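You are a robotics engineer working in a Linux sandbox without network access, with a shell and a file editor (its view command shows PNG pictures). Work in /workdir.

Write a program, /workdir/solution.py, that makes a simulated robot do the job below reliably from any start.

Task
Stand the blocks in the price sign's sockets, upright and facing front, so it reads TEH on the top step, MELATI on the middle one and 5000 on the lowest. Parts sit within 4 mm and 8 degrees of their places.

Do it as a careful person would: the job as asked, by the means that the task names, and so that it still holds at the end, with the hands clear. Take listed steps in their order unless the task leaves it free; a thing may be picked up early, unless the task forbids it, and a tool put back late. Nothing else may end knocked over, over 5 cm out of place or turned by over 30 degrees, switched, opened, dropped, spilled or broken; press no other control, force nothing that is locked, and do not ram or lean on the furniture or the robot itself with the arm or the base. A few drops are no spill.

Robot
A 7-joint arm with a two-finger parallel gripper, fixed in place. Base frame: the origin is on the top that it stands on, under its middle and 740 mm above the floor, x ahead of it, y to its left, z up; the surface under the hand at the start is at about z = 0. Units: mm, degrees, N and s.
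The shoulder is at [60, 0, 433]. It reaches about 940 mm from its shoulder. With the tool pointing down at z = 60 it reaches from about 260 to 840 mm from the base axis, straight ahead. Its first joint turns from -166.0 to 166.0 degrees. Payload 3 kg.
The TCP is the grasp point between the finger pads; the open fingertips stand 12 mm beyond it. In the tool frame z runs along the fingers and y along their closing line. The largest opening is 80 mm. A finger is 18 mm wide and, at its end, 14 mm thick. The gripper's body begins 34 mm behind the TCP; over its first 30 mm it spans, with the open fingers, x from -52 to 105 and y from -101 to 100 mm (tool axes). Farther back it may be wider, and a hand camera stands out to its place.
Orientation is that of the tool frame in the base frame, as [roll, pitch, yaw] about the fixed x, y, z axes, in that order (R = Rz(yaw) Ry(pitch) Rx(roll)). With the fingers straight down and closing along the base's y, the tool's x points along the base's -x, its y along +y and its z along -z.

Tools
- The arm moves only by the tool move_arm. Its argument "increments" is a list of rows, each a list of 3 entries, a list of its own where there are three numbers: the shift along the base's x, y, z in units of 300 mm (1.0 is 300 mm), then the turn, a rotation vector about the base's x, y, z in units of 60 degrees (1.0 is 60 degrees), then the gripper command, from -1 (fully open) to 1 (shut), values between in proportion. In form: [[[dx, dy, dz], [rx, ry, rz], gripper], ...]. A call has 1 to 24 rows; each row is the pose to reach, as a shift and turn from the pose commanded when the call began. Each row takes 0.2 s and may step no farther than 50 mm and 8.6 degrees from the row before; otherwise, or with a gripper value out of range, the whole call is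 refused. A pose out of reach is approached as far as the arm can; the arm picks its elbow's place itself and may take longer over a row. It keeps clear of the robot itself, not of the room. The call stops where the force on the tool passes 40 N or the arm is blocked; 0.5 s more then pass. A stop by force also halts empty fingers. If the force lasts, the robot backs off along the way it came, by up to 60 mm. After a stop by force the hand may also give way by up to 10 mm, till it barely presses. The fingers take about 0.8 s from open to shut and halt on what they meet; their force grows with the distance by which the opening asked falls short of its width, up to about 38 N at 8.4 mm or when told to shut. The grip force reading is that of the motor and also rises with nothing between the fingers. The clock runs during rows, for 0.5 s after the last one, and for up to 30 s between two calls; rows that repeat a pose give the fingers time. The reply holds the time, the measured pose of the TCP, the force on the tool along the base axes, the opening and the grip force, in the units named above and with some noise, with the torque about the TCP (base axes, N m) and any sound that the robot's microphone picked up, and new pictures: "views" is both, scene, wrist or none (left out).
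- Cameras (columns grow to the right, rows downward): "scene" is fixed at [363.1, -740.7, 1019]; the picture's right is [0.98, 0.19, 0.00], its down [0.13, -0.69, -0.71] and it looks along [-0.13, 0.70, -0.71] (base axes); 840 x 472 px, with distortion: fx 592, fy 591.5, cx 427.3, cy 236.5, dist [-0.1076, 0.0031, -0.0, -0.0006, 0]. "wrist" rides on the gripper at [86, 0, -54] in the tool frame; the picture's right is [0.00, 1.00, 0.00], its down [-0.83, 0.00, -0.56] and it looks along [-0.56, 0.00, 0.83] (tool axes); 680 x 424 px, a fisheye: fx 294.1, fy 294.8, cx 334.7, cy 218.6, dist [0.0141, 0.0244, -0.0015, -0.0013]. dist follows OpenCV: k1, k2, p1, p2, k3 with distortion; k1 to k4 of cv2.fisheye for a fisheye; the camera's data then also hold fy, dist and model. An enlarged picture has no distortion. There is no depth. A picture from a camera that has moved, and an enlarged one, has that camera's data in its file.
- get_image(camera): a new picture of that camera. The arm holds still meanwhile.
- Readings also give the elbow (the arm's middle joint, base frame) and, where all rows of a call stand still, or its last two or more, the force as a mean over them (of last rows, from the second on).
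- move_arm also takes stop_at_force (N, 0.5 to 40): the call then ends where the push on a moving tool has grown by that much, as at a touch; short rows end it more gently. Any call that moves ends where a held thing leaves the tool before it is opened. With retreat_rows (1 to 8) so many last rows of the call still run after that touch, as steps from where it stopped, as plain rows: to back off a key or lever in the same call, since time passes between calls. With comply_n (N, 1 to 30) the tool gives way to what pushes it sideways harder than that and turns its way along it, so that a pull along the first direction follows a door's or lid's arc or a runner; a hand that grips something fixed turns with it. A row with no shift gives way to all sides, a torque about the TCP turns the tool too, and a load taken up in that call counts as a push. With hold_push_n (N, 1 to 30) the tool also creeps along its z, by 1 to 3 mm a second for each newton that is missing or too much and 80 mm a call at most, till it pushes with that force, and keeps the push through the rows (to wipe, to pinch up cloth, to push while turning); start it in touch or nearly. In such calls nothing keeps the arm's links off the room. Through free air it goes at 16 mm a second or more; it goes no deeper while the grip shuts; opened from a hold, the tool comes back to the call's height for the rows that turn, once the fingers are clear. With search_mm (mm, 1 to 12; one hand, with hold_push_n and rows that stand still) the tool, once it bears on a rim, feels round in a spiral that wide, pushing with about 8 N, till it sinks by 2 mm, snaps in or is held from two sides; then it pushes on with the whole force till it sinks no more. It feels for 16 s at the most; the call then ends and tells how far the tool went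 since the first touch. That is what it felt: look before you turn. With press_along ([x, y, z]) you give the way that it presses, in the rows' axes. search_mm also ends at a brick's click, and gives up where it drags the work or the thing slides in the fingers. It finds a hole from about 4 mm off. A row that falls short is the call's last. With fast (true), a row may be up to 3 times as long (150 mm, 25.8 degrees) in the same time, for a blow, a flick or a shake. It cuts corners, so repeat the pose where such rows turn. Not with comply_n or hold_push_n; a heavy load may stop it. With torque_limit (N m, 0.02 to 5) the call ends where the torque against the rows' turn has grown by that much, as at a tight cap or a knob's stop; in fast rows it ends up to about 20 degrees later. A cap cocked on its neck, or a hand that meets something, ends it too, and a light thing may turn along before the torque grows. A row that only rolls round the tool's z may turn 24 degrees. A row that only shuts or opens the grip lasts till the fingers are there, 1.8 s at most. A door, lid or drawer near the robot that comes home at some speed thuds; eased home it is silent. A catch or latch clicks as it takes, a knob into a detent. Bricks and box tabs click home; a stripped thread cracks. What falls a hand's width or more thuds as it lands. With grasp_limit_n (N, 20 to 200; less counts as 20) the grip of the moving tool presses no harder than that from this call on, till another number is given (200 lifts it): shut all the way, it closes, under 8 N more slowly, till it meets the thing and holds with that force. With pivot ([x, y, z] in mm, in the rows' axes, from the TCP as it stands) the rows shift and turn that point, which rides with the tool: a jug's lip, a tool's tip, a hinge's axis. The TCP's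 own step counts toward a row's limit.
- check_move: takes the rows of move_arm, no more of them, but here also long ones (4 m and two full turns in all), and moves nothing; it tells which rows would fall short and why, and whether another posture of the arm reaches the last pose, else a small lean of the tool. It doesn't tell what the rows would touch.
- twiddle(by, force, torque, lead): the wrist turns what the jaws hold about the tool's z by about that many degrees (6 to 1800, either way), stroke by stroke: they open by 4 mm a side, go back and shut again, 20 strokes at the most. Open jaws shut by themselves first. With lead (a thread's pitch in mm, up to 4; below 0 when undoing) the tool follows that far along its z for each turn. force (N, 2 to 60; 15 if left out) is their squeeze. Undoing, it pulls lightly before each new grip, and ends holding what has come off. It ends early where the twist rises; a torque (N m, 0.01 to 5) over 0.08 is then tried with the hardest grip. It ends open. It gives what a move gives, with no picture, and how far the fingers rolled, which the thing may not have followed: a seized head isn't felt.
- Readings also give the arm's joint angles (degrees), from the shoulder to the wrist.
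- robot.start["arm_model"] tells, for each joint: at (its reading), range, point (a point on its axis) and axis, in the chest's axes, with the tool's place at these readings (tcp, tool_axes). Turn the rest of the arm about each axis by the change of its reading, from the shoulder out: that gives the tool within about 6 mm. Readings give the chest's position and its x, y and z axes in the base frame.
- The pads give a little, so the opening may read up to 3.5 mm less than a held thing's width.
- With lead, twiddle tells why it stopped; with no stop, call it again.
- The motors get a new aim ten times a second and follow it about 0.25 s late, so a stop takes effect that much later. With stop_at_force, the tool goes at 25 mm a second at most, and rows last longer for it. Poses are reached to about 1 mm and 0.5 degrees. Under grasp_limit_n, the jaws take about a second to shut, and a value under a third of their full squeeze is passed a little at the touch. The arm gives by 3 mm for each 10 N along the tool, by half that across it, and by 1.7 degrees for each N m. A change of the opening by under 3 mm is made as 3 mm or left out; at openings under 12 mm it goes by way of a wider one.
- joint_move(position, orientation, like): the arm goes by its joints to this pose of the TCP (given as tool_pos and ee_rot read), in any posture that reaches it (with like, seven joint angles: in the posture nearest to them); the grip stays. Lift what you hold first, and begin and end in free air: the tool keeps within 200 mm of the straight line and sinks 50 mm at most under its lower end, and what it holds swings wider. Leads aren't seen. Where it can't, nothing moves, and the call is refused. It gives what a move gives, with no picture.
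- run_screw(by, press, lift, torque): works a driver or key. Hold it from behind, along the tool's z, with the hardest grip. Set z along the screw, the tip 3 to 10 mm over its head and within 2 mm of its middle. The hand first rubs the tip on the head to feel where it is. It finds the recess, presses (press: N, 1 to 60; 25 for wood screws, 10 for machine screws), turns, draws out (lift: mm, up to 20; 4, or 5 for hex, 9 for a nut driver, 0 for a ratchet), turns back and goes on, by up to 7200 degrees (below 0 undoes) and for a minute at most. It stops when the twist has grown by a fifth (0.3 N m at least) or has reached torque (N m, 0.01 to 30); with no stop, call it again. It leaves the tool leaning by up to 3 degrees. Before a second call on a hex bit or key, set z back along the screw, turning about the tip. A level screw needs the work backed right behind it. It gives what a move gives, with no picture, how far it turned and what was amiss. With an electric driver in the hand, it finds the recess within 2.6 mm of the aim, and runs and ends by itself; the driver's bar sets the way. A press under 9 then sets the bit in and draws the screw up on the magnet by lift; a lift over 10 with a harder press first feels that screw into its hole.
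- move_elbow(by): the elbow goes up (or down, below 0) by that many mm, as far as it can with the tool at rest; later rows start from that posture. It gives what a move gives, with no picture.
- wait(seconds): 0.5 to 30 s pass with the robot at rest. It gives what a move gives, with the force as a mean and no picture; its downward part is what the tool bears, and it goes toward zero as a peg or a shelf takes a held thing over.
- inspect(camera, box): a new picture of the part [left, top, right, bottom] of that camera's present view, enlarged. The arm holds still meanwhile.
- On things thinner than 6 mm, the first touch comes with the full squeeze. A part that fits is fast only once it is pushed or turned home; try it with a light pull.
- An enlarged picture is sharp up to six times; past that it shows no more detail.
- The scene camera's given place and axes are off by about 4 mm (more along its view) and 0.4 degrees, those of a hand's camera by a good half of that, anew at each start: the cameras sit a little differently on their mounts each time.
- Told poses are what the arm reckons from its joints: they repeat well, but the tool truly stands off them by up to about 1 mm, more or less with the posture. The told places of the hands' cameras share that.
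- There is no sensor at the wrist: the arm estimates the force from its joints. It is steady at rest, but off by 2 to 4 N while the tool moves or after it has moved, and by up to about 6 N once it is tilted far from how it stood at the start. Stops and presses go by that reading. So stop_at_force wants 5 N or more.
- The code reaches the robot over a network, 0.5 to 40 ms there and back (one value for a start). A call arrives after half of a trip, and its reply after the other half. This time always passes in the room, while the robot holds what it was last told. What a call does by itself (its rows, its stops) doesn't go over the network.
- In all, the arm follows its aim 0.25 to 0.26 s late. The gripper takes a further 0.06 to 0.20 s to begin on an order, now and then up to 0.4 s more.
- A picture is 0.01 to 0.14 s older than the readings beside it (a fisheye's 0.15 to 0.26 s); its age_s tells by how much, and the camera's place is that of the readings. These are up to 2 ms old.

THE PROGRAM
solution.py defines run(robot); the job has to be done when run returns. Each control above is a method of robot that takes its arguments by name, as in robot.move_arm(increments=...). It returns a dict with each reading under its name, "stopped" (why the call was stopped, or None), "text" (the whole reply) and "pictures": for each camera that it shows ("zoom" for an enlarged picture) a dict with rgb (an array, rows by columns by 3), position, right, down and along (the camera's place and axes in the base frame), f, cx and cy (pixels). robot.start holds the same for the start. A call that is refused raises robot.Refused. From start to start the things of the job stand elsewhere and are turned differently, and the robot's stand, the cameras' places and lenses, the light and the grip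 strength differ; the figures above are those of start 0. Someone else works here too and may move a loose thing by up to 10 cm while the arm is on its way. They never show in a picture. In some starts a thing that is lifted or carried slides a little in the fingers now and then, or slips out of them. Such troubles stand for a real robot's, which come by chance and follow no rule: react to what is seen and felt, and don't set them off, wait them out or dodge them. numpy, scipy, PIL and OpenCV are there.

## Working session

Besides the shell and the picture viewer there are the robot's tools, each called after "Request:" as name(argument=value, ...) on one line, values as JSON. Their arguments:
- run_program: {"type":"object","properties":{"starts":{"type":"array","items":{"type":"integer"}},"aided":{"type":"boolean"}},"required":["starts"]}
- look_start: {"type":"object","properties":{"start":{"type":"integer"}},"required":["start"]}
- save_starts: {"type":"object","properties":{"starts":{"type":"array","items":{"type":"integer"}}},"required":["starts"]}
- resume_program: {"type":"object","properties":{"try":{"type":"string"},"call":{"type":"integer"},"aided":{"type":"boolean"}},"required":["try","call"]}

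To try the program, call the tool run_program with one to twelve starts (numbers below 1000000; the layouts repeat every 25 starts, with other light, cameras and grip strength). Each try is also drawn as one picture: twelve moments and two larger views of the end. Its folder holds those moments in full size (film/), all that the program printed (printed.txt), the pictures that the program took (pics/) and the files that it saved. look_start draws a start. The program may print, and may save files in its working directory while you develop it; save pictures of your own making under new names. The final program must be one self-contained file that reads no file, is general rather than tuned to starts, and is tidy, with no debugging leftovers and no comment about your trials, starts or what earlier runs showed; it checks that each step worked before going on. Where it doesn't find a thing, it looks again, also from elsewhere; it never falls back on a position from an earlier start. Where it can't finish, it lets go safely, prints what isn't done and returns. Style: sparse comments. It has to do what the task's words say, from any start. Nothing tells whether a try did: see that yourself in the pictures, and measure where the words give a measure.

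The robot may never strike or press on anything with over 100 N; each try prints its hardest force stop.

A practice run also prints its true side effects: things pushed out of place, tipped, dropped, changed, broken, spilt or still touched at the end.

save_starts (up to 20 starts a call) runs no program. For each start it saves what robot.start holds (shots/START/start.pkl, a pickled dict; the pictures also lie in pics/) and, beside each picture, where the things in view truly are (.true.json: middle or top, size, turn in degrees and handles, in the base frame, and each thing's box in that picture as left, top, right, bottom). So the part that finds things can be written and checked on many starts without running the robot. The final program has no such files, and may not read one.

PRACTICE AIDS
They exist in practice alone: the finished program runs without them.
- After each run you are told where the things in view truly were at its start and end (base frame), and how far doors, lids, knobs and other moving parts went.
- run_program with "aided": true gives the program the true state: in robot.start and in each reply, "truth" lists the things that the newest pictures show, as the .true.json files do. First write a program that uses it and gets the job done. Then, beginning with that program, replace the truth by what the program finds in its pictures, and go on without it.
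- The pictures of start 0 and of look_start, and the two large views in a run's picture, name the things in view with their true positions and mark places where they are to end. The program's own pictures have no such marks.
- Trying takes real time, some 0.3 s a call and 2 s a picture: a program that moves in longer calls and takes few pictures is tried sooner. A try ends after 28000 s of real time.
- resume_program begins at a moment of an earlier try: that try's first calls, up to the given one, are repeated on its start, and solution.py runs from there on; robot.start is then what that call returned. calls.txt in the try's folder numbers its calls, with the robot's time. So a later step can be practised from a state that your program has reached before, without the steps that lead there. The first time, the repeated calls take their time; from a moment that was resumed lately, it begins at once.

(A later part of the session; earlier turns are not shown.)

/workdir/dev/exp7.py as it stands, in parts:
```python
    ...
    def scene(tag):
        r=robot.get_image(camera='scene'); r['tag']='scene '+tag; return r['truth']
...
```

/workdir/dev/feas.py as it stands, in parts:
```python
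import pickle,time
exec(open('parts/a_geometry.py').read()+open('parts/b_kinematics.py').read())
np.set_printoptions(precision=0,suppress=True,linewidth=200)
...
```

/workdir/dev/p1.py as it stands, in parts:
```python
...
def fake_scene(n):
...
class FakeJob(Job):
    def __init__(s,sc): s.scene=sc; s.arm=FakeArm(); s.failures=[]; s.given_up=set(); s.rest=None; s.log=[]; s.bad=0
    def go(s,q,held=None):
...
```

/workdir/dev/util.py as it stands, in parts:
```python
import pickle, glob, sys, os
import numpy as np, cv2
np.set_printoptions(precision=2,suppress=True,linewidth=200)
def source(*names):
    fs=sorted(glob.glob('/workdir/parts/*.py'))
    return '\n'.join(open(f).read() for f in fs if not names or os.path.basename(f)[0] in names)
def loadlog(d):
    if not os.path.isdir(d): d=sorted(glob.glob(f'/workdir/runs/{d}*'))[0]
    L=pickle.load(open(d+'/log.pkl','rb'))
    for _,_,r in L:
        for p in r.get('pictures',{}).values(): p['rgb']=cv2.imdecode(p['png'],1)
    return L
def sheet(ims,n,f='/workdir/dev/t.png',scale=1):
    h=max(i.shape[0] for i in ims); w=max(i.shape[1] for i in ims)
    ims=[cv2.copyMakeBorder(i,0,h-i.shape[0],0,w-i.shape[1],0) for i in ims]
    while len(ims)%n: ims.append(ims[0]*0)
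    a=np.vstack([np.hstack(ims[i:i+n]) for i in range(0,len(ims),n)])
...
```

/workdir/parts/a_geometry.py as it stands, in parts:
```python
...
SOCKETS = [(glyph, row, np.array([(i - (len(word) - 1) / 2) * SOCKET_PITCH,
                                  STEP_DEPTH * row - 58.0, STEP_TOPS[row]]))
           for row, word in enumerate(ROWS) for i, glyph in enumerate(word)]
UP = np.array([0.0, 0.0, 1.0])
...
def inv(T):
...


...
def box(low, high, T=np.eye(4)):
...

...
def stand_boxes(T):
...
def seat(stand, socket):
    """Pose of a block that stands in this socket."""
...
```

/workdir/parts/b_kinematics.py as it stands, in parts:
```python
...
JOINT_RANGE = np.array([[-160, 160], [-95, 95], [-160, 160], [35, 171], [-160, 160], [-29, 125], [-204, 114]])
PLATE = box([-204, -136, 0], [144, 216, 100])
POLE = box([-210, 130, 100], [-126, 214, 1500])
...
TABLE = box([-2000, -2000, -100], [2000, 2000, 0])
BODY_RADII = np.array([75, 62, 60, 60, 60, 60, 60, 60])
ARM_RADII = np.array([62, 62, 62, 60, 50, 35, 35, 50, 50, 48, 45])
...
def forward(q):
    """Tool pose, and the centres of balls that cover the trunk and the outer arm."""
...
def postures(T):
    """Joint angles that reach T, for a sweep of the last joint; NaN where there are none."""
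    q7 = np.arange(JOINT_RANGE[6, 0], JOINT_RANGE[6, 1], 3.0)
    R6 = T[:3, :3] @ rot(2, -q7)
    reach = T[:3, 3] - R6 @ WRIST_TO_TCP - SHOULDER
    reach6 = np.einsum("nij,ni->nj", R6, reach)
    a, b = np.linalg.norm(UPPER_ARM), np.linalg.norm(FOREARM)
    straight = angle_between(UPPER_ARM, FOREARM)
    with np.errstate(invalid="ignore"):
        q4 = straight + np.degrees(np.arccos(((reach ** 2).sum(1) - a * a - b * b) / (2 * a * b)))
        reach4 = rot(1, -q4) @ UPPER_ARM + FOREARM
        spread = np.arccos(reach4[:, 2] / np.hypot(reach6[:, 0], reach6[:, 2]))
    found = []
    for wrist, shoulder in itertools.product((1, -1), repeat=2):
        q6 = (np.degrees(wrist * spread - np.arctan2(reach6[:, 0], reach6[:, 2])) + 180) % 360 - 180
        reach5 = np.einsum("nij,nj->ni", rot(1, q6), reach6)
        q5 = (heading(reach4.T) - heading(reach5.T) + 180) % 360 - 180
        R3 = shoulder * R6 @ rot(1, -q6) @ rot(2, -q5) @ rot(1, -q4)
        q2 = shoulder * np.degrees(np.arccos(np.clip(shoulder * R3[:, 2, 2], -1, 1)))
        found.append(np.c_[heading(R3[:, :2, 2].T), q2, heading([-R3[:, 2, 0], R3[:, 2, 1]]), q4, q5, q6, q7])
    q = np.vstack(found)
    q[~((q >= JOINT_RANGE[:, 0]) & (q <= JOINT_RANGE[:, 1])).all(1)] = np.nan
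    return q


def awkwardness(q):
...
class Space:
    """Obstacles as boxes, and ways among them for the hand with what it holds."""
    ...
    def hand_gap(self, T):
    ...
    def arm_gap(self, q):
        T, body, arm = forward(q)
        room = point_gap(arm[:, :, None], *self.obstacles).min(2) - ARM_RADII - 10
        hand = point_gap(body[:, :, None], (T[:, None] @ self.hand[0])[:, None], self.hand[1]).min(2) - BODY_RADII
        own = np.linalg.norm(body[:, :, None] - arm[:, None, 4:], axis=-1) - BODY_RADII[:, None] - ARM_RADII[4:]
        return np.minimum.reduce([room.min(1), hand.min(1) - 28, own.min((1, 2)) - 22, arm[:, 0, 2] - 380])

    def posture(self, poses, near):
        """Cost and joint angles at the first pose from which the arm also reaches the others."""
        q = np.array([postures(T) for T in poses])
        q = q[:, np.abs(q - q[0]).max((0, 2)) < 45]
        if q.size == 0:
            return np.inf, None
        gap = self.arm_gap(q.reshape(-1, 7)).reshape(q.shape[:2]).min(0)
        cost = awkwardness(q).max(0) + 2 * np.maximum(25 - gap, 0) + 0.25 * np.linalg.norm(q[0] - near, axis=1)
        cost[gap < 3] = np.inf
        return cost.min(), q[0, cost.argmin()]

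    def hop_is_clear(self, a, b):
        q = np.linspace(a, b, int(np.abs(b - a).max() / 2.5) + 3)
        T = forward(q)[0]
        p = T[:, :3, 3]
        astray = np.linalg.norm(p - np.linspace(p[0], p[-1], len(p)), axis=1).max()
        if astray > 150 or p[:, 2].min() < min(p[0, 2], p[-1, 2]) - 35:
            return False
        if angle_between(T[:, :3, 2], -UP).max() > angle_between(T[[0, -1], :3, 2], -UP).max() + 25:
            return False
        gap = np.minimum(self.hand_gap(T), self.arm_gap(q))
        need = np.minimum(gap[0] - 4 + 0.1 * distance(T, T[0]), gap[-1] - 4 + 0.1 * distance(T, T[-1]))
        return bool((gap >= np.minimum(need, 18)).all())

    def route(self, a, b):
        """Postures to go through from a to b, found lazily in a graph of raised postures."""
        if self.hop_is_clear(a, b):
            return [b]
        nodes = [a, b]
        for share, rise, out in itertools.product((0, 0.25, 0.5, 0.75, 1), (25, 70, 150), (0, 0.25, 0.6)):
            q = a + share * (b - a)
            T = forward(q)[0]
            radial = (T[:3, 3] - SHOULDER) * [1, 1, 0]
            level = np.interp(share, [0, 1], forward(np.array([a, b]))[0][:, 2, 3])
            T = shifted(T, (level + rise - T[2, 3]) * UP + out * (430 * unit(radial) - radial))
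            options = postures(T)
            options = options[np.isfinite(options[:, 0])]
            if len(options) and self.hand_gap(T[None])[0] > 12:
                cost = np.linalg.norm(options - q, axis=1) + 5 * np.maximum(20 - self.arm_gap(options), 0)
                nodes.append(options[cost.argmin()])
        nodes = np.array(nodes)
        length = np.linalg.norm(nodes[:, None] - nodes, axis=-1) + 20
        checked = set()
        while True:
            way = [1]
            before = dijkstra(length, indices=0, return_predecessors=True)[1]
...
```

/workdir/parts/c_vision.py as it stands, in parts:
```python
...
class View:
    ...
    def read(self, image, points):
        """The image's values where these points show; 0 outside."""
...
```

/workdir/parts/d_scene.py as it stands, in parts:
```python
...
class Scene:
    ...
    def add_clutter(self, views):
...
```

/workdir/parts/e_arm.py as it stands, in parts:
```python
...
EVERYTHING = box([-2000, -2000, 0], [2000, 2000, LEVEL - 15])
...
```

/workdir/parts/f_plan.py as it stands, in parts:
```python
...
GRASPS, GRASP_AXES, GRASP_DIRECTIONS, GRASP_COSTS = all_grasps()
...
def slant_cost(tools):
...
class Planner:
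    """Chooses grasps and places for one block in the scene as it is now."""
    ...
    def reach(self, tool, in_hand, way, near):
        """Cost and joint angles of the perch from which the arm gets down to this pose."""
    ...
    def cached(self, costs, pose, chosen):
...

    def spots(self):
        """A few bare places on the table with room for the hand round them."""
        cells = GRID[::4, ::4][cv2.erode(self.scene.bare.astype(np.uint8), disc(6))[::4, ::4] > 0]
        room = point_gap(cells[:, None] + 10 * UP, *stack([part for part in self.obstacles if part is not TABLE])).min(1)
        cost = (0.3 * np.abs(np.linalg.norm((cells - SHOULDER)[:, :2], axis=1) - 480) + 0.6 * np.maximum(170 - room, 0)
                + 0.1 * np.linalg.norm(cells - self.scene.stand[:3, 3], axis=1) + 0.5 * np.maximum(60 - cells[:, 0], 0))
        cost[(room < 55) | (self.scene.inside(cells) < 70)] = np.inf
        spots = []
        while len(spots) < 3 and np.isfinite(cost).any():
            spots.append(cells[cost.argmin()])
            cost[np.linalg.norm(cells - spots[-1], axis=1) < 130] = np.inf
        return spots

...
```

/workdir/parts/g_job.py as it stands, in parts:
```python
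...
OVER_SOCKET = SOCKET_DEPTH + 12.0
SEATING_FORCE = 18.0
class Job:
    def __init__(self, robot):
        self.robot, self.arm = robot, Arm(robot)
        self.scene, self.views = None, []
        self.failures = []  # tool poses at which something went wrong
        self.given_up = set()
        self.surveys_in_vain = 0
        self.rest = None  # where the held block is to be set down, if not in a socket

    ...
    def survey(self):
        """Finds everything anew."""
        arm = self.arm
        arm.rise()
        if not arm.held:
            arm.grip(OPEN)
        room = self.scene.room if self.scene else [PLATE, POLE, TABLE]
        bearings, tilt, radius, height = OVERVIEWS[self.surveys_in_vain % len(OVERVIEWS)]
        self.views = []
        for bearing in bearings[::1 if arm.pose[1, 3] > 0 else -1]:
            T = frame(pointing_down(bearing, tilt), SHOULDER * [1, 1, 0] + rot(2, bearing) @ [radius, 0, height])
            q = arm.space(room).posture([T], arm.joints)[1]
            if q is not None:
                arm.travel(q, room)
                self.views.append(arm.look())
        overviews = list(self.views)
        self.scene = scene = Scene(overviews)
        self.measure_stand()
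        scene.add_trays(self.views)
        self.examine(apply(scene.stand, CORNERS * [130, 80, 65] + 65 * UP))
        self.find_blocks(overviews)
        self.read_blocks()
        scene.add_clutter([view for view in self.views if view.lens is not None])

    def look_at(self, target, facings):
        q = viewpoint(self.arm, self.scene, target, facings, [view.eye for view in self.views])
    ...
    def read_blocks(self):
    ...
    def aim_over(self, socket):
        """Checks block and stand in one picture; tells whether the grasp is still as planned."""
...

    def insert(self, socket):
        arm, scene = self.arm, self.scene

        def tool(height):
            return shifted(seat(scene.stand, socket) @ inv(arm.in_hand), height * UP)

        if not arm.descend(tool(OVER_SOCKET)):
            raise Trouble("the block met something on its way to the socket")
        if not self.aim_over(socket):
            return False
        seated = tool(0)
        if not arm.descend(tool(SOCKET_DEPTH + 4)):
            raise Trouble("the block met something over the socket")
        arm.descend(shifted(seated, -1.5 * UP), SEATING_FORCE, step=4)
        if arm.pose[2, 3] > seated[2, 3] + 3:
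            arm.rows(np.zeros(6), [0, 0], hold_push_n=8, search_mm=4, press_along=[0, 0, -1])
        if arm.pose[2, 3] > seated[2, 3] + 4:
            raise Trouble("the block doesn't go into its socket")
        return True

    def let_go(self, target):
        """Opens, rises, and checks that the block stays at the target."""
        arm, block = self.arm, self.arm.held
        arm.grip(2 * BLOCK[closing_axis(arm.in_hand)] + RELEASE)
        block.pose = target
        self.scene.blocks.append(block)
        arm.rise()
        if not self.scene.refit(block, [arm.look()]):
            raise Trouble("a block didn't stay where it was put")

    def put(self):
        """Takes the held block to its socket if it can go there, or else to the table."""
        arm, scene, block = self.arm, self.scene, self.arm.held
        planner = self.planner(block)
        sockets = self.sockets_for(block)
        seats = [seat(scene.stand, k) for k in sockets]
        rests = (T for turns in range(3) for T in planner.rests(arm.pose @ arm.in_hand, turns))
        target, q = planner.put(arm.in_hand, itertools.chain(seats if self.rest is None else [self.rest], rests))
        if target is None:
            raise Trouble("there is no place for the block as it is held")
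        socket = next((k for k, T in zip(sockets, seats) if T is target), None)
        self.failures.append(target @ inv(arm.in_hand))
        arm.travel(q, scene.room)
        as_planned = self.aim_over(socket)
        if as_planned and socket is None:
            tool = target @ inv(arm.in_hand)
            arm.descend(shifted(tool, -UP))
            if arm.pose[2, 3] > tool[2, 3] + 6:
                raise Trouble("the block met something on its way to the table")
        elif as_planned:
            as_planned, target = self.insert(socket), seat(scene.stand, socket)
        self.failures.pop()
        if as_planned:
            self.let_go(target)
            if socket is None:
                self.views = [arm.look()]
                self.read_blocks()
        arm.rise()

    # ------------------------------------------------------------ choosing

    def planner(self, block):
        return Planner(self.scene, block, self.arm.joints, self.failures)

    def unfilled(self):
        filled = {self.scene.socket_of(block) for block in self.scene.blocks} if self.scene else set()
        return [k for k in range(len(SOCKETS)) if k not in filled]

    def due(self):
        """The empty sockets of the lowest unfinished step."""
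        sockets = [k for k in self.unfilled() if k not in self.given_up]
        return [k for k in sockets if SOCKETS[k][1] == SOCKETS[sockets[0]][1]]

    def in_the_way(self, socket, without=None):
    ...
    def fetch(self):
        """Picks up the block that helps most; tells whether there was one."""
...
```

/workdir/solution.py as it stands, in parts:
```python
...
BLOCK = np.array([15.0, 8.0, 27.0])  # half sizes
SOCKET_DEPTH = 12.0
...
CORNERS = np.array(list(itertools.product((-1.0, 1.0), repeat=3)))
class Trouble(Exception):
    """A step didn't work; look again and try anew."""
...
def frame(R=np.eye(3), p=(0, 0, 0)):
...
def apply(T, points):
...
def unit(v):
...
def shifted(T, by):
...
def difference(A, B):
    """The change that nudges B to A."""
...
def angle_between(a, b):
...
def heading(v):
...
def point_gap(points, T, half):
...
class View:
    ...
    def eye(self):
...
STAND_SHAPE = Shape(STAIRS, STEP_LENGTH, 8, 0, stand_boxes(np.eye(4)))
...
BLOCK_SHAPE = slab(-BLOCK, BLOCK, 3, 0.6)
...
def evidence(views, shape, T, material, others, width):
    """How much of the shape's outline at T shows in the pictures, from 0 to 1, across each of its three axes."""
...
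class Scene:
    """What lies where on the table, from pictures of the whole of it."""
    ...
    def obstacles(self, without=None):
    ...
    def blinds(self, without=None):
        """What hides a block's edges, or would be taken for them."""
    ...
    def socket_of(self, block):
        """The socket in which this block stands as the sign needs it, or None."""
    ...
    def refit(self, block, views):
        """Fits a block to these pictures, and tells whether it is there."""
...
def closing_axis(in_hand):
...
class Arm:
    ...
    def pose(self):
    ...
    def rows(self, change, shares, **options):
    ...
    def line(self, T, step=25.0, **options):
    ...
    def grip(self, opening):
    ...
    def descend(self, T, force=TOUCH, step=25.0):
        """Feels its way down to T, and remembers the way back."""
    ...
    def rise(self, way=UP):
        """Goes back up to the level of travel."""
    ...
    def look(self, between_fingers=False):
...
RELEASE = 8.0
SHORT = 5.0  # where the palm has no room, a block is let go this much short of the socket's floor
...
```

```bash
cd /workdir; head -c 3500 runs/017_start23/printed.txt; ls runs/017_start23/pics
```

```text
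== 0 0 180 [249. -40.  70.]
25 131.7325823205615 [  16.28152898   11.66305103  -37.54077751  159.2592434  -147.97334333
  -13.43106092   39.        ]
 at [274. -40. 165.] [  21.   12.  -44.  161. -141.  -13.   31.] hand 47(3) own 77
 chk perch: every row is in reach
 perch True [249.3 -40.  165. ] [  20.    9.  -46.  164. -143.  -11.   30.] hand 26(1) own 59 None
 chk low: would fall short: row 1 (row 1: the arm would meet the robot's body; short by 92.0 mm and 0.0 degrees; no clear posture reaches the last pose from here; it does with the tool turned by [-10.0, 11.0, 0.0] degrees about the base axes)
 low False [249.4 -40.  161.7] [ 1.799e+02  1.000e-01 -9.100e+01] [  17.   10.  -43.  165. -141.  -11.   27.] hand 25(1) own 56 None [0.3, -1.2, -0.1]
t: 7.4
tool_pos: [249.4, -40.0, 161.7]
ee_rot: [179.9, 0.1, -91.0]
wrist_force: [0.3, -1.2, -0.1]
wrist_torque: [0.01, 0.03, -0.1]
grip_width: 16.2
grasp_force: 0.0
joint angles: [17.0, 9.7, -43.4, 164.7, -141.3, -10.7, 26.9]
elbow: [184.0, -21.0, 734.0]
out of reach, approached as far as the arm can: row 1 (row 1: the arm would meet the robot's body; short by 21.0 mm and 0.0 degrees)
joints allow
== 0 0 0 [249. -40.  70.]
25 131.25783877089037 [  16.28152898   11.66305103  -37.54077751  159.2592434  -147.97334333
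  -13.43106092 -141.        ]
 at [274. -40. 164.] [   8.   11.  -27.  158. -156.  -13. -132.] hand 50(1) own 99
 chk perch: every row is in reach
 perch True [249.2 -39.8 164.9] [   6.    8.  -28.  162. -157.  -11. -133.] hand 25(1) own 76 None
 chk low: would fall short: row 1 (row 1: the arm would meet the robot's body; short by 92.0 mm and 0.0 degrees; no clear posture reaches the last pose from here; it does with the tool turned by [0.0, 15.0, 0.0] degrees about the base axes)
 low False [249.3 -39.9 161.7] [ 1.798e+02 -1.000e-01  8.900e+01] [   4.    9.  -26.  162. -156.  -10. -134.] hand 25(1) own 80 None [-0.1, -0.5, -0.5]
t: 17.3
tool_pos: [249.3, -39.9, 161.7]
ee_rot: [179.8, -0.1, 89.0]
wrist_force: [-0.1, -0.5, -0.5]
wrist_torque: [-0.31, 0.08, 0.04]
grip_width: 16.2
grasp_force: 0.2
joint angles: [4.4, 9.1, -26.1, 162.4, -155.6, -10.2, -134.5]
elbow: [185.0, -26.8, 733.2]
out of reach, approached as far as the arm can: row 1 (row 1: the arm would meet the robot's body; short by 21.0 mm and 0.0 degrees)
joints a
== 0 10 180 [249. -46.  70.]
25 111.3438636264519 [ -14.27350153   13.65975039  -20.89554973  159.41407397 -134.95911565
  -18.71329563   12.        ]
 at [274. -46. 165.] [ -14.   14.  -21.  159. -135.  -19.   13.] hand 52(2) own 98
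 chk perch: every row is in reach
 perch True [248.8 -45.9 165.2] [ -18.   12.  -21.  164. -134.  -17.    7.] hand 26(2) own 73 None
 chk low: would fall short: row 1 (row 1: the arm would meet the robot's body; short by 71.0 mm and 0.0 degrees; another posture of the arm reaches the last pose)
 low False [249.2 -46.1 140.8] [179.8   9.9 -90.9] [ -36.   16.   -8.  166. -122.  -11.  -11.] hand 24(0) own 63 None [1.1, 1.2, 0.4]
t: 27.2
tool_pos: [249.2, -46.1, 140.8]
ee_rot: [179.8, 9.9, -90.9]
wrist_force: [1.1, 1.2, 0.4]
wrist_torque: [-0.26, 0.17, -0.16]
grip_width: 16.2
grasp_force: 0.1
joint angles: [-35.9, 15.7, -7.6, 165.6, -121.9, -10.8, -10.7]
elbow: [187.1, -105.0, 715.1]
out of reach, approached as far as the arm can: row 2 (row 2: the arm would meet the robot's body; short by 24.0 mm and 0.0 degrees)
joints a
== 1 0 180 [248. -78.  70.]
25 82.04835986456706 [   6.5387997    12.70604616  -36.84993945  157.56360099 -147.8200000_scene.json
000_scene.png
000_wrist.json
000_wrist.png
008_wrist.json
008_wrist.png
009_scene.json
009_scene.png
019_wrist.json
019_wrist.png
020_scene.json
020_scene.png
030_wrist.json
030_wrist.png
031_scene.json
031_scene.png
040_wrist.json
040_wrist.png
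041_scene.json
041_scene.png
052_wrist.json
052_wrist.png
053_scene.json
053_scene.png
```

```bash
cd /workdir; python3 - <<'E'
p='parts/b_kinematics.py'; s=open(p).read()
s=s.replace("BODY_RADII = np.array([75, 62,","BODY_RADII = np.array([68, 62,")
s=s.replace("hand.min(1) - 28,","hand.min(1) - 25,")
old=s[s.index("    def posture(self"):s.index("    def hop_is_clear")]
new='''    def posture(self, poses, near):
        """Cost and joint angles at the first pose from which the arm gets smoothly through the others."""
        q = cost = None
        for T in poses[::-1]:
            later, later_cost, q = q, cost, postures(T)
            gap = self.arm_gap(q)
            q, gap = q[gap > 3], gap[gap > 3]
            if not len(q):
                return np.inf, None
            cost = awkwardness(q) + 2 * np.maximum(25 - gap, 0)
            if later is not None:
                step = np.abs(q[:, None] - later)
                onward = np.where((step < SMOOTH_STEP).all(-1), later_cost + 2 * step[..., 6], np.inf)
                cost = np.maximum(cost, onward.min(1))
        cost += 0.25 * np.linalg.norm(q - near, axis=1)
        return cost.min(), q[cost.argmin()] if np.isfinite(cost.min()) else None

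'''
s=s.replace(old,new)
s=s.replace('''    q[~((q >= JOINT_RANGE[:, 0]) & (q <= JOINT_RANGE[:, 1])).all(1)] = np.nan
    return q
''','''    return q[((q >= JOINT_RANGE[:, 0]) & (q <= JOINT_RANGE[:, 1])).all(1)]
''')
s=s.replace("for a sweep of the last joint; NaN where there are none.","for a sweep of the last joint.")
s=s.replace("            options = options[np.isfinite(options[:, 0])]\n","")
s=s.replace("PLATE = box(","SMOOTH_STEP = np.array([40, 25, 40, 25, 25, 25, 10])\nPLATE = box(")
open(p,'w').write(s)

p='parts/f_plan.py'; s=open(p).read()
s=s.replace('''    def spots(self):''','''    def is_tight(self, target):
        """Whether a block can't be put here by its front and back, so that its neighbours have to wait."""
        by_faces = np.nonzero((GRASP_AXES == 1) & (slant_cost(target @ GRASPS) < 25))[0]
        costs = (GRASP_COSTS + self.cached(self.place_costs, target, by_faces).min(0))[by_faces]
        return all(self.reach(target @ G, inv(G), UP, self.joints)[1] is None
                   for G in GRASPS[by_faces[np.argsort(costs)[:np.isfinite(costs).sum()]]])

    def spots(self):''')
open(p,'w').write(s)

p='parts/g_job.py'; s=open(p).read()
s=s.replace('''        """The empty sockets of the lowest unfinished step."""
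        sockets = [k for k in self.unfilled() if k not in self.given_up]
        return [k for k in sockets if SOCKETS[k][1] == SOCKETS[sockets[0]][1]]
''','''        """The empty sockets of the lowest unfinished step; the tight ones alone, if there are such."""
        sockets = [k for k in self.unfilled() if k not in self.given_up]
        sockets = [k for k in sockets if SOCKETS[k][1] == SOCKETS[sockets[0]][1]]
        return [k for k in sockets if k in self.tight] or sockets
''')
s=s.replace('''        self.given_up = set()
''','''        self.tight, self.given_up = [], set()
''')
s=s.replace('''        scene.add_clutter([view for view in self.views if view.lens is not None])
''','''        scene.add_clutter([view for view in self.views if view.lens is not None])
        self.find_tight_sockets()
''')
s=s.replace('''    def unfilled(self):''','''    def find_tight_sockets(self):
        planner = Planner(self.scene, None, self.arm.joints, [])
        planner.obstacles = self.scene.room + stand_boxes(self.scene.stand)
        self.tight = [k for k in self.unfilled() if planner.is_tight(seat(self.scene.stand, k))]

    def unfilled(self):''')
open(p,'w').write(s)
p='dev/p1.py'; s=open(p).read()
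s=s.replace("s.log=[]; s.bad=0","s.log=[]; s.bad=0; s.find_tight_sockets(); s.log.append(str(s.tight))")
open(p,'w').write(s)
E
cd dev; (timeout 560 python3 p1.py 14 13 0 6 > o1.txt 2>&1 &) ; timeout 560 python3 p1.py 23 3 20 19 > o2.txt 2>&1; sleep 10; cat o1.txt o2.txt
```

```text
14 left [] 23s [3] 0(x 30/30):24 5(y 10/10):24 0^(y 10/10):24 0^:24 M E L(y 10/10) A(y -10/-10) T I T(y -10/-10):8 E H
13 left [] 21s [] 5:21 0:21 0:21 0(y -10/-10):24 M E L A(y 50/50):24 T:21 I(y 10/10) T(x -10/-10):8 E(y -10/-10):8 H
0 left [] 19s [] 5:21 0(y 10/10):24 0:21 0(y 10/10):24 M E L A(y -10/-10) T(y 10/10) I T(y -10/-10) E H
6 left [] 19s [] 5:21 0(y 10/10):24 0:21 0(y 10/10):24 M E L A(y -10/-10) T(y 10/10) I T(y -10/-10):8 E H
23 left [] 27s [0] NOROUTE 5>table0 5(x 10/10):8 0(y -10/-10):24 0(y -10/-10):24 0:21 M E L(y 10/10) A T(y -10/-10) I(y -10/-10) T E H
3 left [] 18s [] 5:21 0:21 0(y 10/10):24 0^(y -10/-10):24 M E L A(y -10/-10) T(y 10/10) I(y -10/-10) T(y -10/-10):8 E(y -10/-10):8 H(y 10/10):8
20 left [] 25s [] 5:21 0:21 0:21 0(y 10/10):24 M E L T(y 10/10) I A>table0(x 30/30):21 A(y 10/10) T(x 40/40):8 E(y 10/10):8 H:21
19 left [] 27s [] 0:21 0:21 0^(y -20/-20):24 5>table0(y 30/30):21 5:21 M(y -10/-10) E L(y -20/-20) A(y -10/-10) T I(y 10/10) T(y -10/-10) E H
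```

```bash
cd /workdir/dev; cat > p5.py <<'E'
from p1 import *
def go(s,q,held=None):
    sp=Space(s.scene.room+[EVERYTHING],32,held); a=s.arm.joints
    way=sp.route(a,q)
    if way is None:
        ends=np.array([a,q]); print('NOROUTE',ends.round(),forward(ends)[0][:,:3,3].round(),forward(ends)[0][:,:3,2],sp.hand_gap(forward(ends)[0]),sp.arm_gap(ends)); 
    else: s.log.append('%d'%len(way))
    s.arm.joints=q
FakeJob.go=go
for n in map(int,sys.argv[1:]):
    j=FakeJob(fake_scene(n)); t0=time.time()
    while j.due() and len(j.log)<80 and j.fetch(): pass
    print(n,'left',j.unfilled(),'%.0fs'%(time.time()-t0),' '.join(j.log),flush=True)
E
(timeout 560 python3 p5.py 1 2 4 5 7 8 9 10 11 > o1.txt 2>&1 &) ; timeout 560 python3 p5.py 23 12 15 16 17 18 21 22 24 > o2.txt 2>&1; sleep 10; cat o1.txt o2.txt
```

```text
1 left [] 31s [] 1 1 5:21 1 1 0(y 10/10):24 1 1 0:21 1 2 0(y -10/-10):24 1 2 M 1 2 E 1 1 L 1 1 T(y 10/10) 1 2 I 1 2 A>table0(x 40/40):21 1 2 A 1 3 T(x -10/-10):8 3 3 E 1 1 H(y 10/10)
2 left [] 22s [] 1 1 5:21 1 1 0:21 1 1 0:21 1 2 0>table0(x 30/30):21 1 2 0:21 1 2 M 1 2 E 1 1 L 1 2 A(y -10/-10) 1 2 T 2 2 I(y 10/10) 1 2 T(y -10/-10):8 1 2 E(y -10/-10):8 1 2 H
4 left [] 21s [] 1 1 5:21 1 1 0:21 1 1 0(y 10/10):24 1 2 0>table0(x 30/30):21 1 2 0:21 1 2 M 1 2 E 1 1 L 1 2 A(y -10/-10) 1 1 T 2 2 I(y 10/10) 1 2 T(y -10/-10):8 1 2 E(y -10/-10):8 1 2 H
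5 left [] 21s [] 1 1 5(y -10/-10):24 1 1 0:21 1 1 0:21 1 2 0>table0(x 30/30):21 1 2 0:21 1 2 M 1 2 E 1 2 L 1 2 A(y -10/-10) 1 2 T 1 2 I(y 10/10) 1 2 T(y -10/-10):8 1 2 E(y -10/-10):8 1 2 H
7 left [] 20s [] 1 1 5^(y -20/-20):24 1 1 0:21 1 1 0:21 1 1 0(y -10/-10):24 1 2 M(y -10/-10) 1 2 E 1 2 L(y -20/-20) 1 2 A(y -10/-10) 1 1 T 1 2 I(y 10/10) 1 2 T(x -10/-10):8 3 4 E 1 2 H
8 left [] 22s [] 1 1 5:21 1 1 0:21 1 1 0:21 2 2 0(y -10/-10):24 2 2 M 1 2 E 1 2 L 2 2 A(y -20/-20) 1 1 T 1 2 I(y -10/-10) 1 3 T(x -10/-10):8 1 2 E(y -10/-10):8 1 1 H(y 20/20)
9 left [] 19s [] 1 2 5^(y -20/-20):24 1 2 0:21 1 2 0:21 1 2 0(y -10/-10):24 1 2 M 1 2 E 1 2 L(y 20/20) 2 2 A(y 10/10) 1 2 T 1 2 I 1 2 T 1 2 E 1 2 H
10 left [] 20s [] 1 1 5(y -10/-10):24 1 1 0:21 1 1 0:21 1 2 0>table0(x 30/30):21 1 2 0:21 1 2 M 1 2 E 1 2 L(y -10/-10) 1 2 A(y 20/20) 1 1 T 1 2 I(y 10/10) 1 2 T(y -10/-10):8 1 2 E(y -10/-10):8 1 2 H
11 left [] 21s [] 1 1 5^(y -20/-20):24 1 1 0:21 1 1 0:21 1 2 0^(y -20/-20):24 1 2 M(y 10/10) 1 2 E 1 2 L(y 20/20) 2 2 A(y 10/10) 1 2 T 1 2 I 1 2 T(y -10/-10):8 3 4 E 1 2 H
NOROUTE [[ 47.   7.  -2. 153.   1.  20. -48.]
 [-90.  14.  -0. 141.   0.  25. -45.]] [[ 355.  295.  197.]
 [  60. -480.  197.]] [[-0. -0. -1.]
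 [-0.  0. -1.]] [15. 15.] [132.37 158.54]
23 left [] 27s [0] 1 5>table0 1 3 5(x 10/10):8 2 2 0(y -10/-10):24 1 2 0(y -10/-10):24 1 2 0:21 2 2 M 2 2 E 2 3 L(y 10/10) 2 2 A 1 1 T(y -10/-10) 1 2 I(y -10/-10) 1 3 T 3 2 E 1 2 H
12 left [] 19s [] 1 2 5^(y -20/-20):24 1 2 0:21 1 1 0:21 1 2 0(y -10/-10):24 1 2 M 1 2 E 1 2 L(y -10/-10) 1 2 A(y -10/-10) 1 1 T 1 2 I 1 2 T(y -10/-10):8 1 1 E(y 10/10):8 1 2 H:21
15 left [] 34s [] 1 1 5:21 1 1 0:21 1 1 0(y 10/10):24 1 2 0>table0(x 10/10):24 1 1 0(y 10/10):24 1 1 M 1 2 E 1 1 L 1 1 T(y 10/10) 1 2 I(y -10/-10) 2 2 A>table0(x 40/40):21 2 2 A 1 2 T(x 40/40):8 3 2 E 1 2 H(y 10/10)
16 left [] 20s [] 1 1 5(y -10/-10):24 1 1 0:21 1 1 0:21 1 2 0>table0(x 30/30):21 1 2 0:21 1 2 M 1 2 E 1 2 L(y -10/-10) 1 2 A(y -10/-10) 1 1 T 1 2 I 1 2 T(y -10/-10):8 1 2 E 1 2 H
17 left [] 23s [] 1 1 5:21 1 1 0:21 1 1 0:21 2 2 0(y -10/-10):24 2 2 M 1 2 E 1 1 L 1 1 T:21 1 2 A(y -30/-30):21 1 2 I(y -10/-10) 1 3 T(x -10/-10):8 3 4 E 1 2 H(y 10/10):8
18 left [] 24s [] 1 1 5(y -10/-10):24 1 1 0:21 1 1 0:21 1 1 0>table0(x 30/30):21 1 2 0:21 1 2 M 1 2 E 1 1 L(y -10/-10) 1 2 A(y -10/-10) 1 2 T 2 2 I(y 20/20) 1 2 T(y -10/-10) 1 2 E 1 2 H
21 left [] 16s [] 2 1 5(y -10/-10):24 1 1 0:21 1 1 0:21 3 2 0:21 2 2 M 1 2 E 1 2 L(y -10/-10) 1 2 A 1 1 T:21 1 2 I 1 2 T(y -10/-10) 1 2 E(y 10/10):8 1 2 H
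22 left [] 17s [] 1 1 5(y -10/-10):24 1 1 0:21 1 1 0:21 3 2 0^(y 20/20):24 2 2 M 1 2 E 1 1 L 1 2 A(y -10/-10) 1 1 T 1 2 I 1 2 T(y -10/-10):8 1 2 E 1 2 H
24 left [] 18s [] 2 2 5^(y -20/-20):24 1 2 0:21 1 1 0:21 1 1 0>table0(x 20/20):21 1 2 0:21 1 2 M 1 2 E 1 2 L(y -10/-10) 1 1 A(y 20/20) 1 2 T(y 10/10) 1 2 I 1 1 T(y 10/10):8 1 2 E 1 2 H
```

```bash
cd /workdir; ls runs/017_start23 runs/017_start23/film; python3 - <<'E'
p='parts/b_kinematics.py'; s=open(p).read()
s=s.replace("for share, rise, out in itertools.product((0, 0.25, 0.5, 0.75, 1), (25, 70, 150), (0, 0.25, 0.6)):","for share, rise, radius in itertools.product((0, 0.25, 0.5, 0.75, 1), (25, 70, 150), (0, 340, 420)):")
s=s.replace("+ out * (430 * unit(radial) - radial))","+ (radius > 0) * (radius * unit(radial) - radial))")
open(p,'w').write(s)

p='parts/g_job.py'; s=open(p).read()
old=s[s.index("    def insert(self"):s.index("    def put(self):")]
new='''    def insert(self, socket):
        """Lowers the held block into the socket and lets go; tells whether the grasp allowed that."""
        arm, scene = self.arm, self.scene

        def tool(height):
            return shifted(seat(scene.stand, socket) @ inv(arm.in_hand), height * UP)

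        if not arm.descend(tool(OVER_SOCKET)):
            raise Trouble("the block met something on its way to the socket")
        if not self.aim_over(socket):
            return False
        gaps = Space(scene.obstacles(), arm.state["grip_width"]).hand_gap(np.array([tool(0), tool(SHORT)]))
        short = gaps[0] < min(gaps[1] - 1, 3)
        if not arm.descend(tool(SOCKET_DEPTH + 4)):
            raise Trouble("the block met something over the socket")
        arm.descend(tool(SHORT if short else -1.5), SEATING_FORCE, step=4)
        limit = tool(SHORT + 2 if short else 3)[2, 3]
        if arm.pose[2, 3] > limit and not short:
            arm.rows(np.zeros(6), [0, 0], hold_push_n=8, search_mm=4, press_along=[0, 0, -1])
        if arm.pose[2, 3] > limit + 1:
            raise Trouble("the block doesn't go into its socket")
        self.let_go(seat(scene.stand, socket), press=short)
        return True

    def let_go(self, target, press=False):
        """Opens, rises, and checks that the block stays at the target."""
        arm, block = self.arm, self.arm.held
        arm.grip(2 * BLOCK[closing_axis(arm.in_hand)] + RELEASE)
        block.pose = target
        self.scene.blocks.append(block)
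        if press:
            self.press_home(target)
        arm.rise()
        if not self.scene.refit(block, [arm.look()]):
            raise Trouble("a block didn't stay where it was put")

    def press_home(self, target):
        """Presses on the block's top with the shut fingertips."""
        arm = self.arm
        tips = apply(frame(arm.aim[:3, :3]), CORNERS * [9, 0, 12])
        tip = tips[tips[:, 2] < tips[:, 2].min() + 1].mean(0)
        touching = frame(arm.aim[:3, :3], target[:3, 3] + BLOCK[2] * UP - tip)
        arm.line(shifted(arm.aim, (touching[2, 3] + SHORT + 8 - arm.aim[2, 3]) * UP))
        arm.grip(0)
        arm.line(shifted(touching, (SHORT + 8) * UP))
        arm.descend(shifted(touching, -1.5 * UP), step=4)

'''
s=s.replace(old,new)
old=s[s.index("        as_planned = self.aim_over(socket)"):s.index("    # ------------------------------------------------------------ choosing")]
new='''        if self.aim_over(socket):
            self.set_down(target) if socket is None else self.insert(socket)
        self.failures.pop()
        arm.rise()

    def set_down(self, target):
        arm = self.arm
        tool = target @ inv(arm.in_hand)
        arm.descend(shifted(tool, -UP))
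        if arm.pose[2, 3] > tool[2, 3] + 6:
            raise Trouble("the block met something on its way to the table")
        self.let_go(target)
        self.views = [arm.look()]
        self.read_blocks()

'''
s=s.replace(old,new)
s=s.replace('''        """Lowers the held block into the socket and lets go; tells whether the grasp allowed that."""''','''        """Lowers the held block into the socket and lets go, unless it has slid in the fingers."""''')
s=s.replace('''        if not self.aim_over(socket):
            return False
''','''        if not self.aim_over(socket):
            return
''').replace('''press=short)
        return True
''','''press=short)
''')
open(p,'w').write(s)
E
cat > dev/trace.py <<'E'

# ---- development only: traces the job's steps
np.set_printoptions(precision=1, suppress=True, linewidth=200)
def _pose(T): return '%s y%.1f up%s' % (T[:3, 3].round(1), heading(T[:, 0]), T[:3, 2].round(2).tolist())
def _wrap(cls, name, before=None, after=None):
    f = getattr(cls, name)
    def g(s, *a, **k):
        if before: print('[%d] %s %s' % (LOG.n, name, before(s, *a, **k)))
        r = f(s, *a, **k)
        if after: print('[%d]   %s -> %s' % (LOG.n, name, after(s, r, *a, **k)))
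        return r
    setattr(cls, name, g)
def _grasp(G): return 'xyz'[closing_axis(inv(G))] + ' %s' % G[:3, 3]
_wrap(Job, 'survey', lambda s: 't=%.0f' % s.arm.state['t'], lambda s, r: 'stand %s tight %s reseat %s trays %s clutter %s wall %s\n' % (_pose(s.scene.stand), s.tight, difference(s.arm.reseat, np.eye(4)).round(2).tolist(), [_pose(T) for T in s.scene.trays], [(T[:2, 3].round(), h[:2].round()) for T, h in s.scene.clutter[:1]], '%.0f y%.0f' % (point_gap(np.zeros(3), *s.scene.room[3]), heading(s.scene.room[3][0][:, 0]))) + '\n'.join('      %s %.2f %s k=%s' % (b.glyph, b.match, _pose(b.pose), s.scene.socket_of(b)) for b in s.scene.blocks))
_wrap(Job, 'pick', lambda s, b, plan: 't=%.0f %s %s cost %.0f %s tilt %.0f play %d q %s rest %s' % (s.arm.state['t'], b.glyph, b.pose[:3, 3].round(), plan[0], _grasp(plan[1]), angle_between((b.pose @ plan[1])[:3, 2], -UP), plan[2], plan[3].round(), None if s.rest is None else _pose(s.rest)))
_wrap(Job, 'look_at', None, lambda s, r, t, f: '%s %s eye %s' % (r, t.round(), s.views[-1].eye.round()))
_f1 = Arm.track_held
def _th(s, view):
    a = s.in_hand; _f1(s, view)
    print('[%d]   held moved %s ev %s' % (LOG.n, difference(s.pose @ s.in_hand, s.pose @ a), evidence([view], BLOCK_SHAPE, s.pose @ s.in_hand, s.held.material, [], 1.4).round(2).tolist()))
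Arm.track_held = _th
_f2 = Scene.track_stand
def _ts(s, view, others):
    a = s.stand; r = _f2(s, view, others)
    print('[%d]   stand %s %s ev %s' % (LOG.n, r, difference(s.stand, a)[[0, 1, 5]], evidence([view], STAND_SHAPE, s.stand, 'stand', others + [(b.pose, BLOCK) for b in s.blocks], 2).round(2).tolist())); return r
Scene.track_stand = _ts
_f3 = Scene.refit
def _rf(s, block, views):
    a = block.pose; r = _f3(s, block, views)
    if len(views) == 1 and views[0].lens is not None:
        print('[%d]   refit %s %s %s ev %s' % (LOG.n, block.glyph, r, difference(block.pose, a), evidence(views, BLOCK_SHAPE, block.pose, block.material, s.blinds(block), 1.4).round(2).tolist()))
    return r
Scene.refit = _rf
_wrap(Job, 'let_go', lambda s, T, press=False: 'block off %s force %s press %s' % (difference(s.arm.pose @ s.arm.in_hand, T), s.arm.state['wrist_force'], press))
E
cat > dev/build.sh <<'E'
#!/bin/sh
cd /workdir
if [ "$1" = final ]; then cat parts/*.py > solution.py; else cat parts/*.py dev/trace.py $1 dev/log.py > solution.py; fi
python3 -m py_compile solution.py && python3 -m pyflakes solution.py 2>/dev/null | head
E
chmod +x dev/build.sh; dev/build.sh
```

```text
runs/017_start23:
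calls.txt
film
film.png
log.pkl
pics
printed.txt
solution.py

runs/017_start23/film:
00_0s.png
01_6s.png
02_8s.png
03_15s.png
04_18s.png
05_24s.png
06_36s.png
07_37s.png
08_43s.png
09_51s.png
10_52s.png
11_54s.png
```

Request:
run_program(starts=[2])

```text
start 2: the program ran to its end; ended at 2172 s after 1171 calls; force stops 0; side effects: none; picture: runs/018_start2/film.png
truly, at the start (base frame, mm): stepped sign stand middle [487.0, 58.0, 45.0], turned -135.0 degrees; letter block middle [274.0, -89.0, 31.0], turned -134.0 degrees; letter block middle [622.0, 273.0, 31.0], turned -142.0 degrees; letter block middle [375.0, -106.0, 31.0], turned -134.0 degrees; letter block middle [720.0, 242.0, 31.0], turned -142.0 degrees; letter block middle [255.0, -232.0, 31.0], turned -134.0 degrees; letter block middle [713.0, 345.0, 31.0], turned -142.0 degrees; letter block middle [234.0, -132.0, 31.0], turned -134.0 degrees; letter block middle [629.0, 171.0, 31.0], turned -142.0 degrees; letter block middle [335.0, -148.0, 31.0], turned -134.0 degrees; number block middle [766.0, 278.0, 31.0], turned -142.0 degrees; number block middle [668.0, 309.0, 31.0], turned -142.0 degrees; number block middle [194.0, -174.0, 31.0], turned -134.0 degrees; number block middle [675.0, 206.0, 31.0], turned -142.0 degrees; blue letter tray middle [286.0, -142.0, 7.0], turned -134.0 degrees; teal letter tray middle [673.0, 256.0, 7.0], turned -142.0 degrees
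truly, at the end (base frame, mm): stepped sign stand middle [486.0, 59.0, 45.0], turned -134.0 degrees; letter block middle [274.0, -89.0, 31.0], turned -134.0 degrees; letter block middle [520.0, 105.0, 73.0], turned -135.0 degrees; letter block middle [375.0, -106.0, 31.0], turned -134.0 degrees; letter block middle [546.0, 132.0, 73.0], turned -134.0 degrees; letter block middle [255.0, -232.0, 31.0], turned -134.0 degrees; letter block middle [494.0, 78.0, 73.0], turned -135.0 degrees; letter block middle [381.0, 361.0, 15.0], turned 45.0 degrees; letter block middle [629.0, 171.0, 31.0], turned -142.0 degrees; letter block middle [335.0, -148.0, 31.0], turned -134.0 degrees; number block middle [485.0, 140.0, 41.0], turned -135.0 degrees; number block middle [432.0, 86.0, 41.0], turned -134.0 degrees; number block middle [404.0, 59.0, 41.0], turned -134.0 degrees; number block middle [458.0, 113.0, 41.0], turned -134.0 degrees; teal letter tray middle [673.0, 256.0, 7.0], turned -142.0 degrees
e now lies on the row's line, as far along as the tool got []
Looking again: the block met something on its way to the table.
[1129] survey t=2087
[1138]   look_at -> True [485.  59.  65.] eye [399. -26. 327.]
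[1140]   look_at -> True [485.  59.  65.] eye [364. 182. 296.]
[1143]   look_at -> True [674. 255.  35.] eye [552. 378. 266.]
[1146]   look_at -> True [ 286. -143.   35.] eye [242. -96. 316.]
[1149]   look_at -> True [485. 141.  42.] eye [332. 295. 232.]
[1152]   look_at -> True [ 335. -148.   31.] eye [ 487. -303.  221.]
   REFUSED joint_move it found no way there; nothing moved
   REFUSED joint_move it found no way there; nothing moved
[1159]   look_at -> True [ 335. -147.   31.] eye [213. -24. 262.]
[1160]   survey -> stand [485.1  58.8   0. ] y-134.4 up[-0.0, -0.0, 1.0] tight [] reseat [1.19, 1.22, 1.53, -0.11, 0.02, -0.01] trays ['[674.1 254.9  -0. ] y-141.8 up[0.0, 0.0, 1.0]', '[ 286.3 -142.8   -0. ] y45.9 up[0.0, -0.0, 1.0]'] clutter [(array([868., 482.]), array([145.,  81.]))] wall 679 y45
      5 0.94 [484.5 140.7  43. ] y-134.0 up[0.01, -0.01, 1.0] k=0
      0 0.95 [457.2 113.5  42.6] y-134.2 up[0.0, -0.0, 1.0] k=1
      0 0.94 [431.   86.5  42.8] y-135.1 up[0.01, -0.0, 1.0] k=2
      0 0.94 [403.7  59.4  42.3] y-135.5 up[0.01, -0.01, 1.0] k=3
      M 0.87 [545.9 132.8  73.8] y-133.2 up[0.0, -0.01, 1.0] k=4
      E 0.92 [519.5 105.9  74.3] y-134.2 up[0.0, -0.0, 1.0] k=5
      L 0.97 [493.6  78.3  74.4] y-134.2 up[0.01, -0.01, 1.0] k=6
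      I 0.95 [ 335.  -147.4   31. ] y-135.1 up[0.0, -0.0, 1.0] k=None
      H 0.94 [ 374.6 -105.3   32.4] y-133.5 up[0.02, -0.0, 1.0] k=None
      T 0.95 [628.7 171.   31. ] y-140.8 up[-0.0, -0.0, 1.0] k=None
      T 0.94 [273.5 -88.8  31. ] y-133.1 up[0.0, -0.0, 1.0] k=None
      E 0.92 [ 255.2 -232.3   32.1] y-133.8 up[-0.01, 0.02, 1.0] k=None
   REFUSED joint_move it found no way there; nothing moved
[1165]   held moved [-0.6 -0.5  0.3 -0.  -0.  -0. ] ev [0.97, 0.96, 0.99]
   [1166] move_arm t=2158.9 STOPPED: stopped in row 7: the force on the tool changed by as much as was asked; the commanded pose now lies on the row's line, as far along as the tool got []
Looking again: the block met something on its way to the table.
   [1169] move_arm t=2168.4 STOPPED: stopped in row 7: the force on the tool changed by as much as was asked; the commanded pose now lies on the row's line, as far along as the tool got []
Not done: A of MELATI, T of MELATI, I of MELATI, T of TEH, E of TEH, H of TEH.
real 4333 s, cpu 358 s
```

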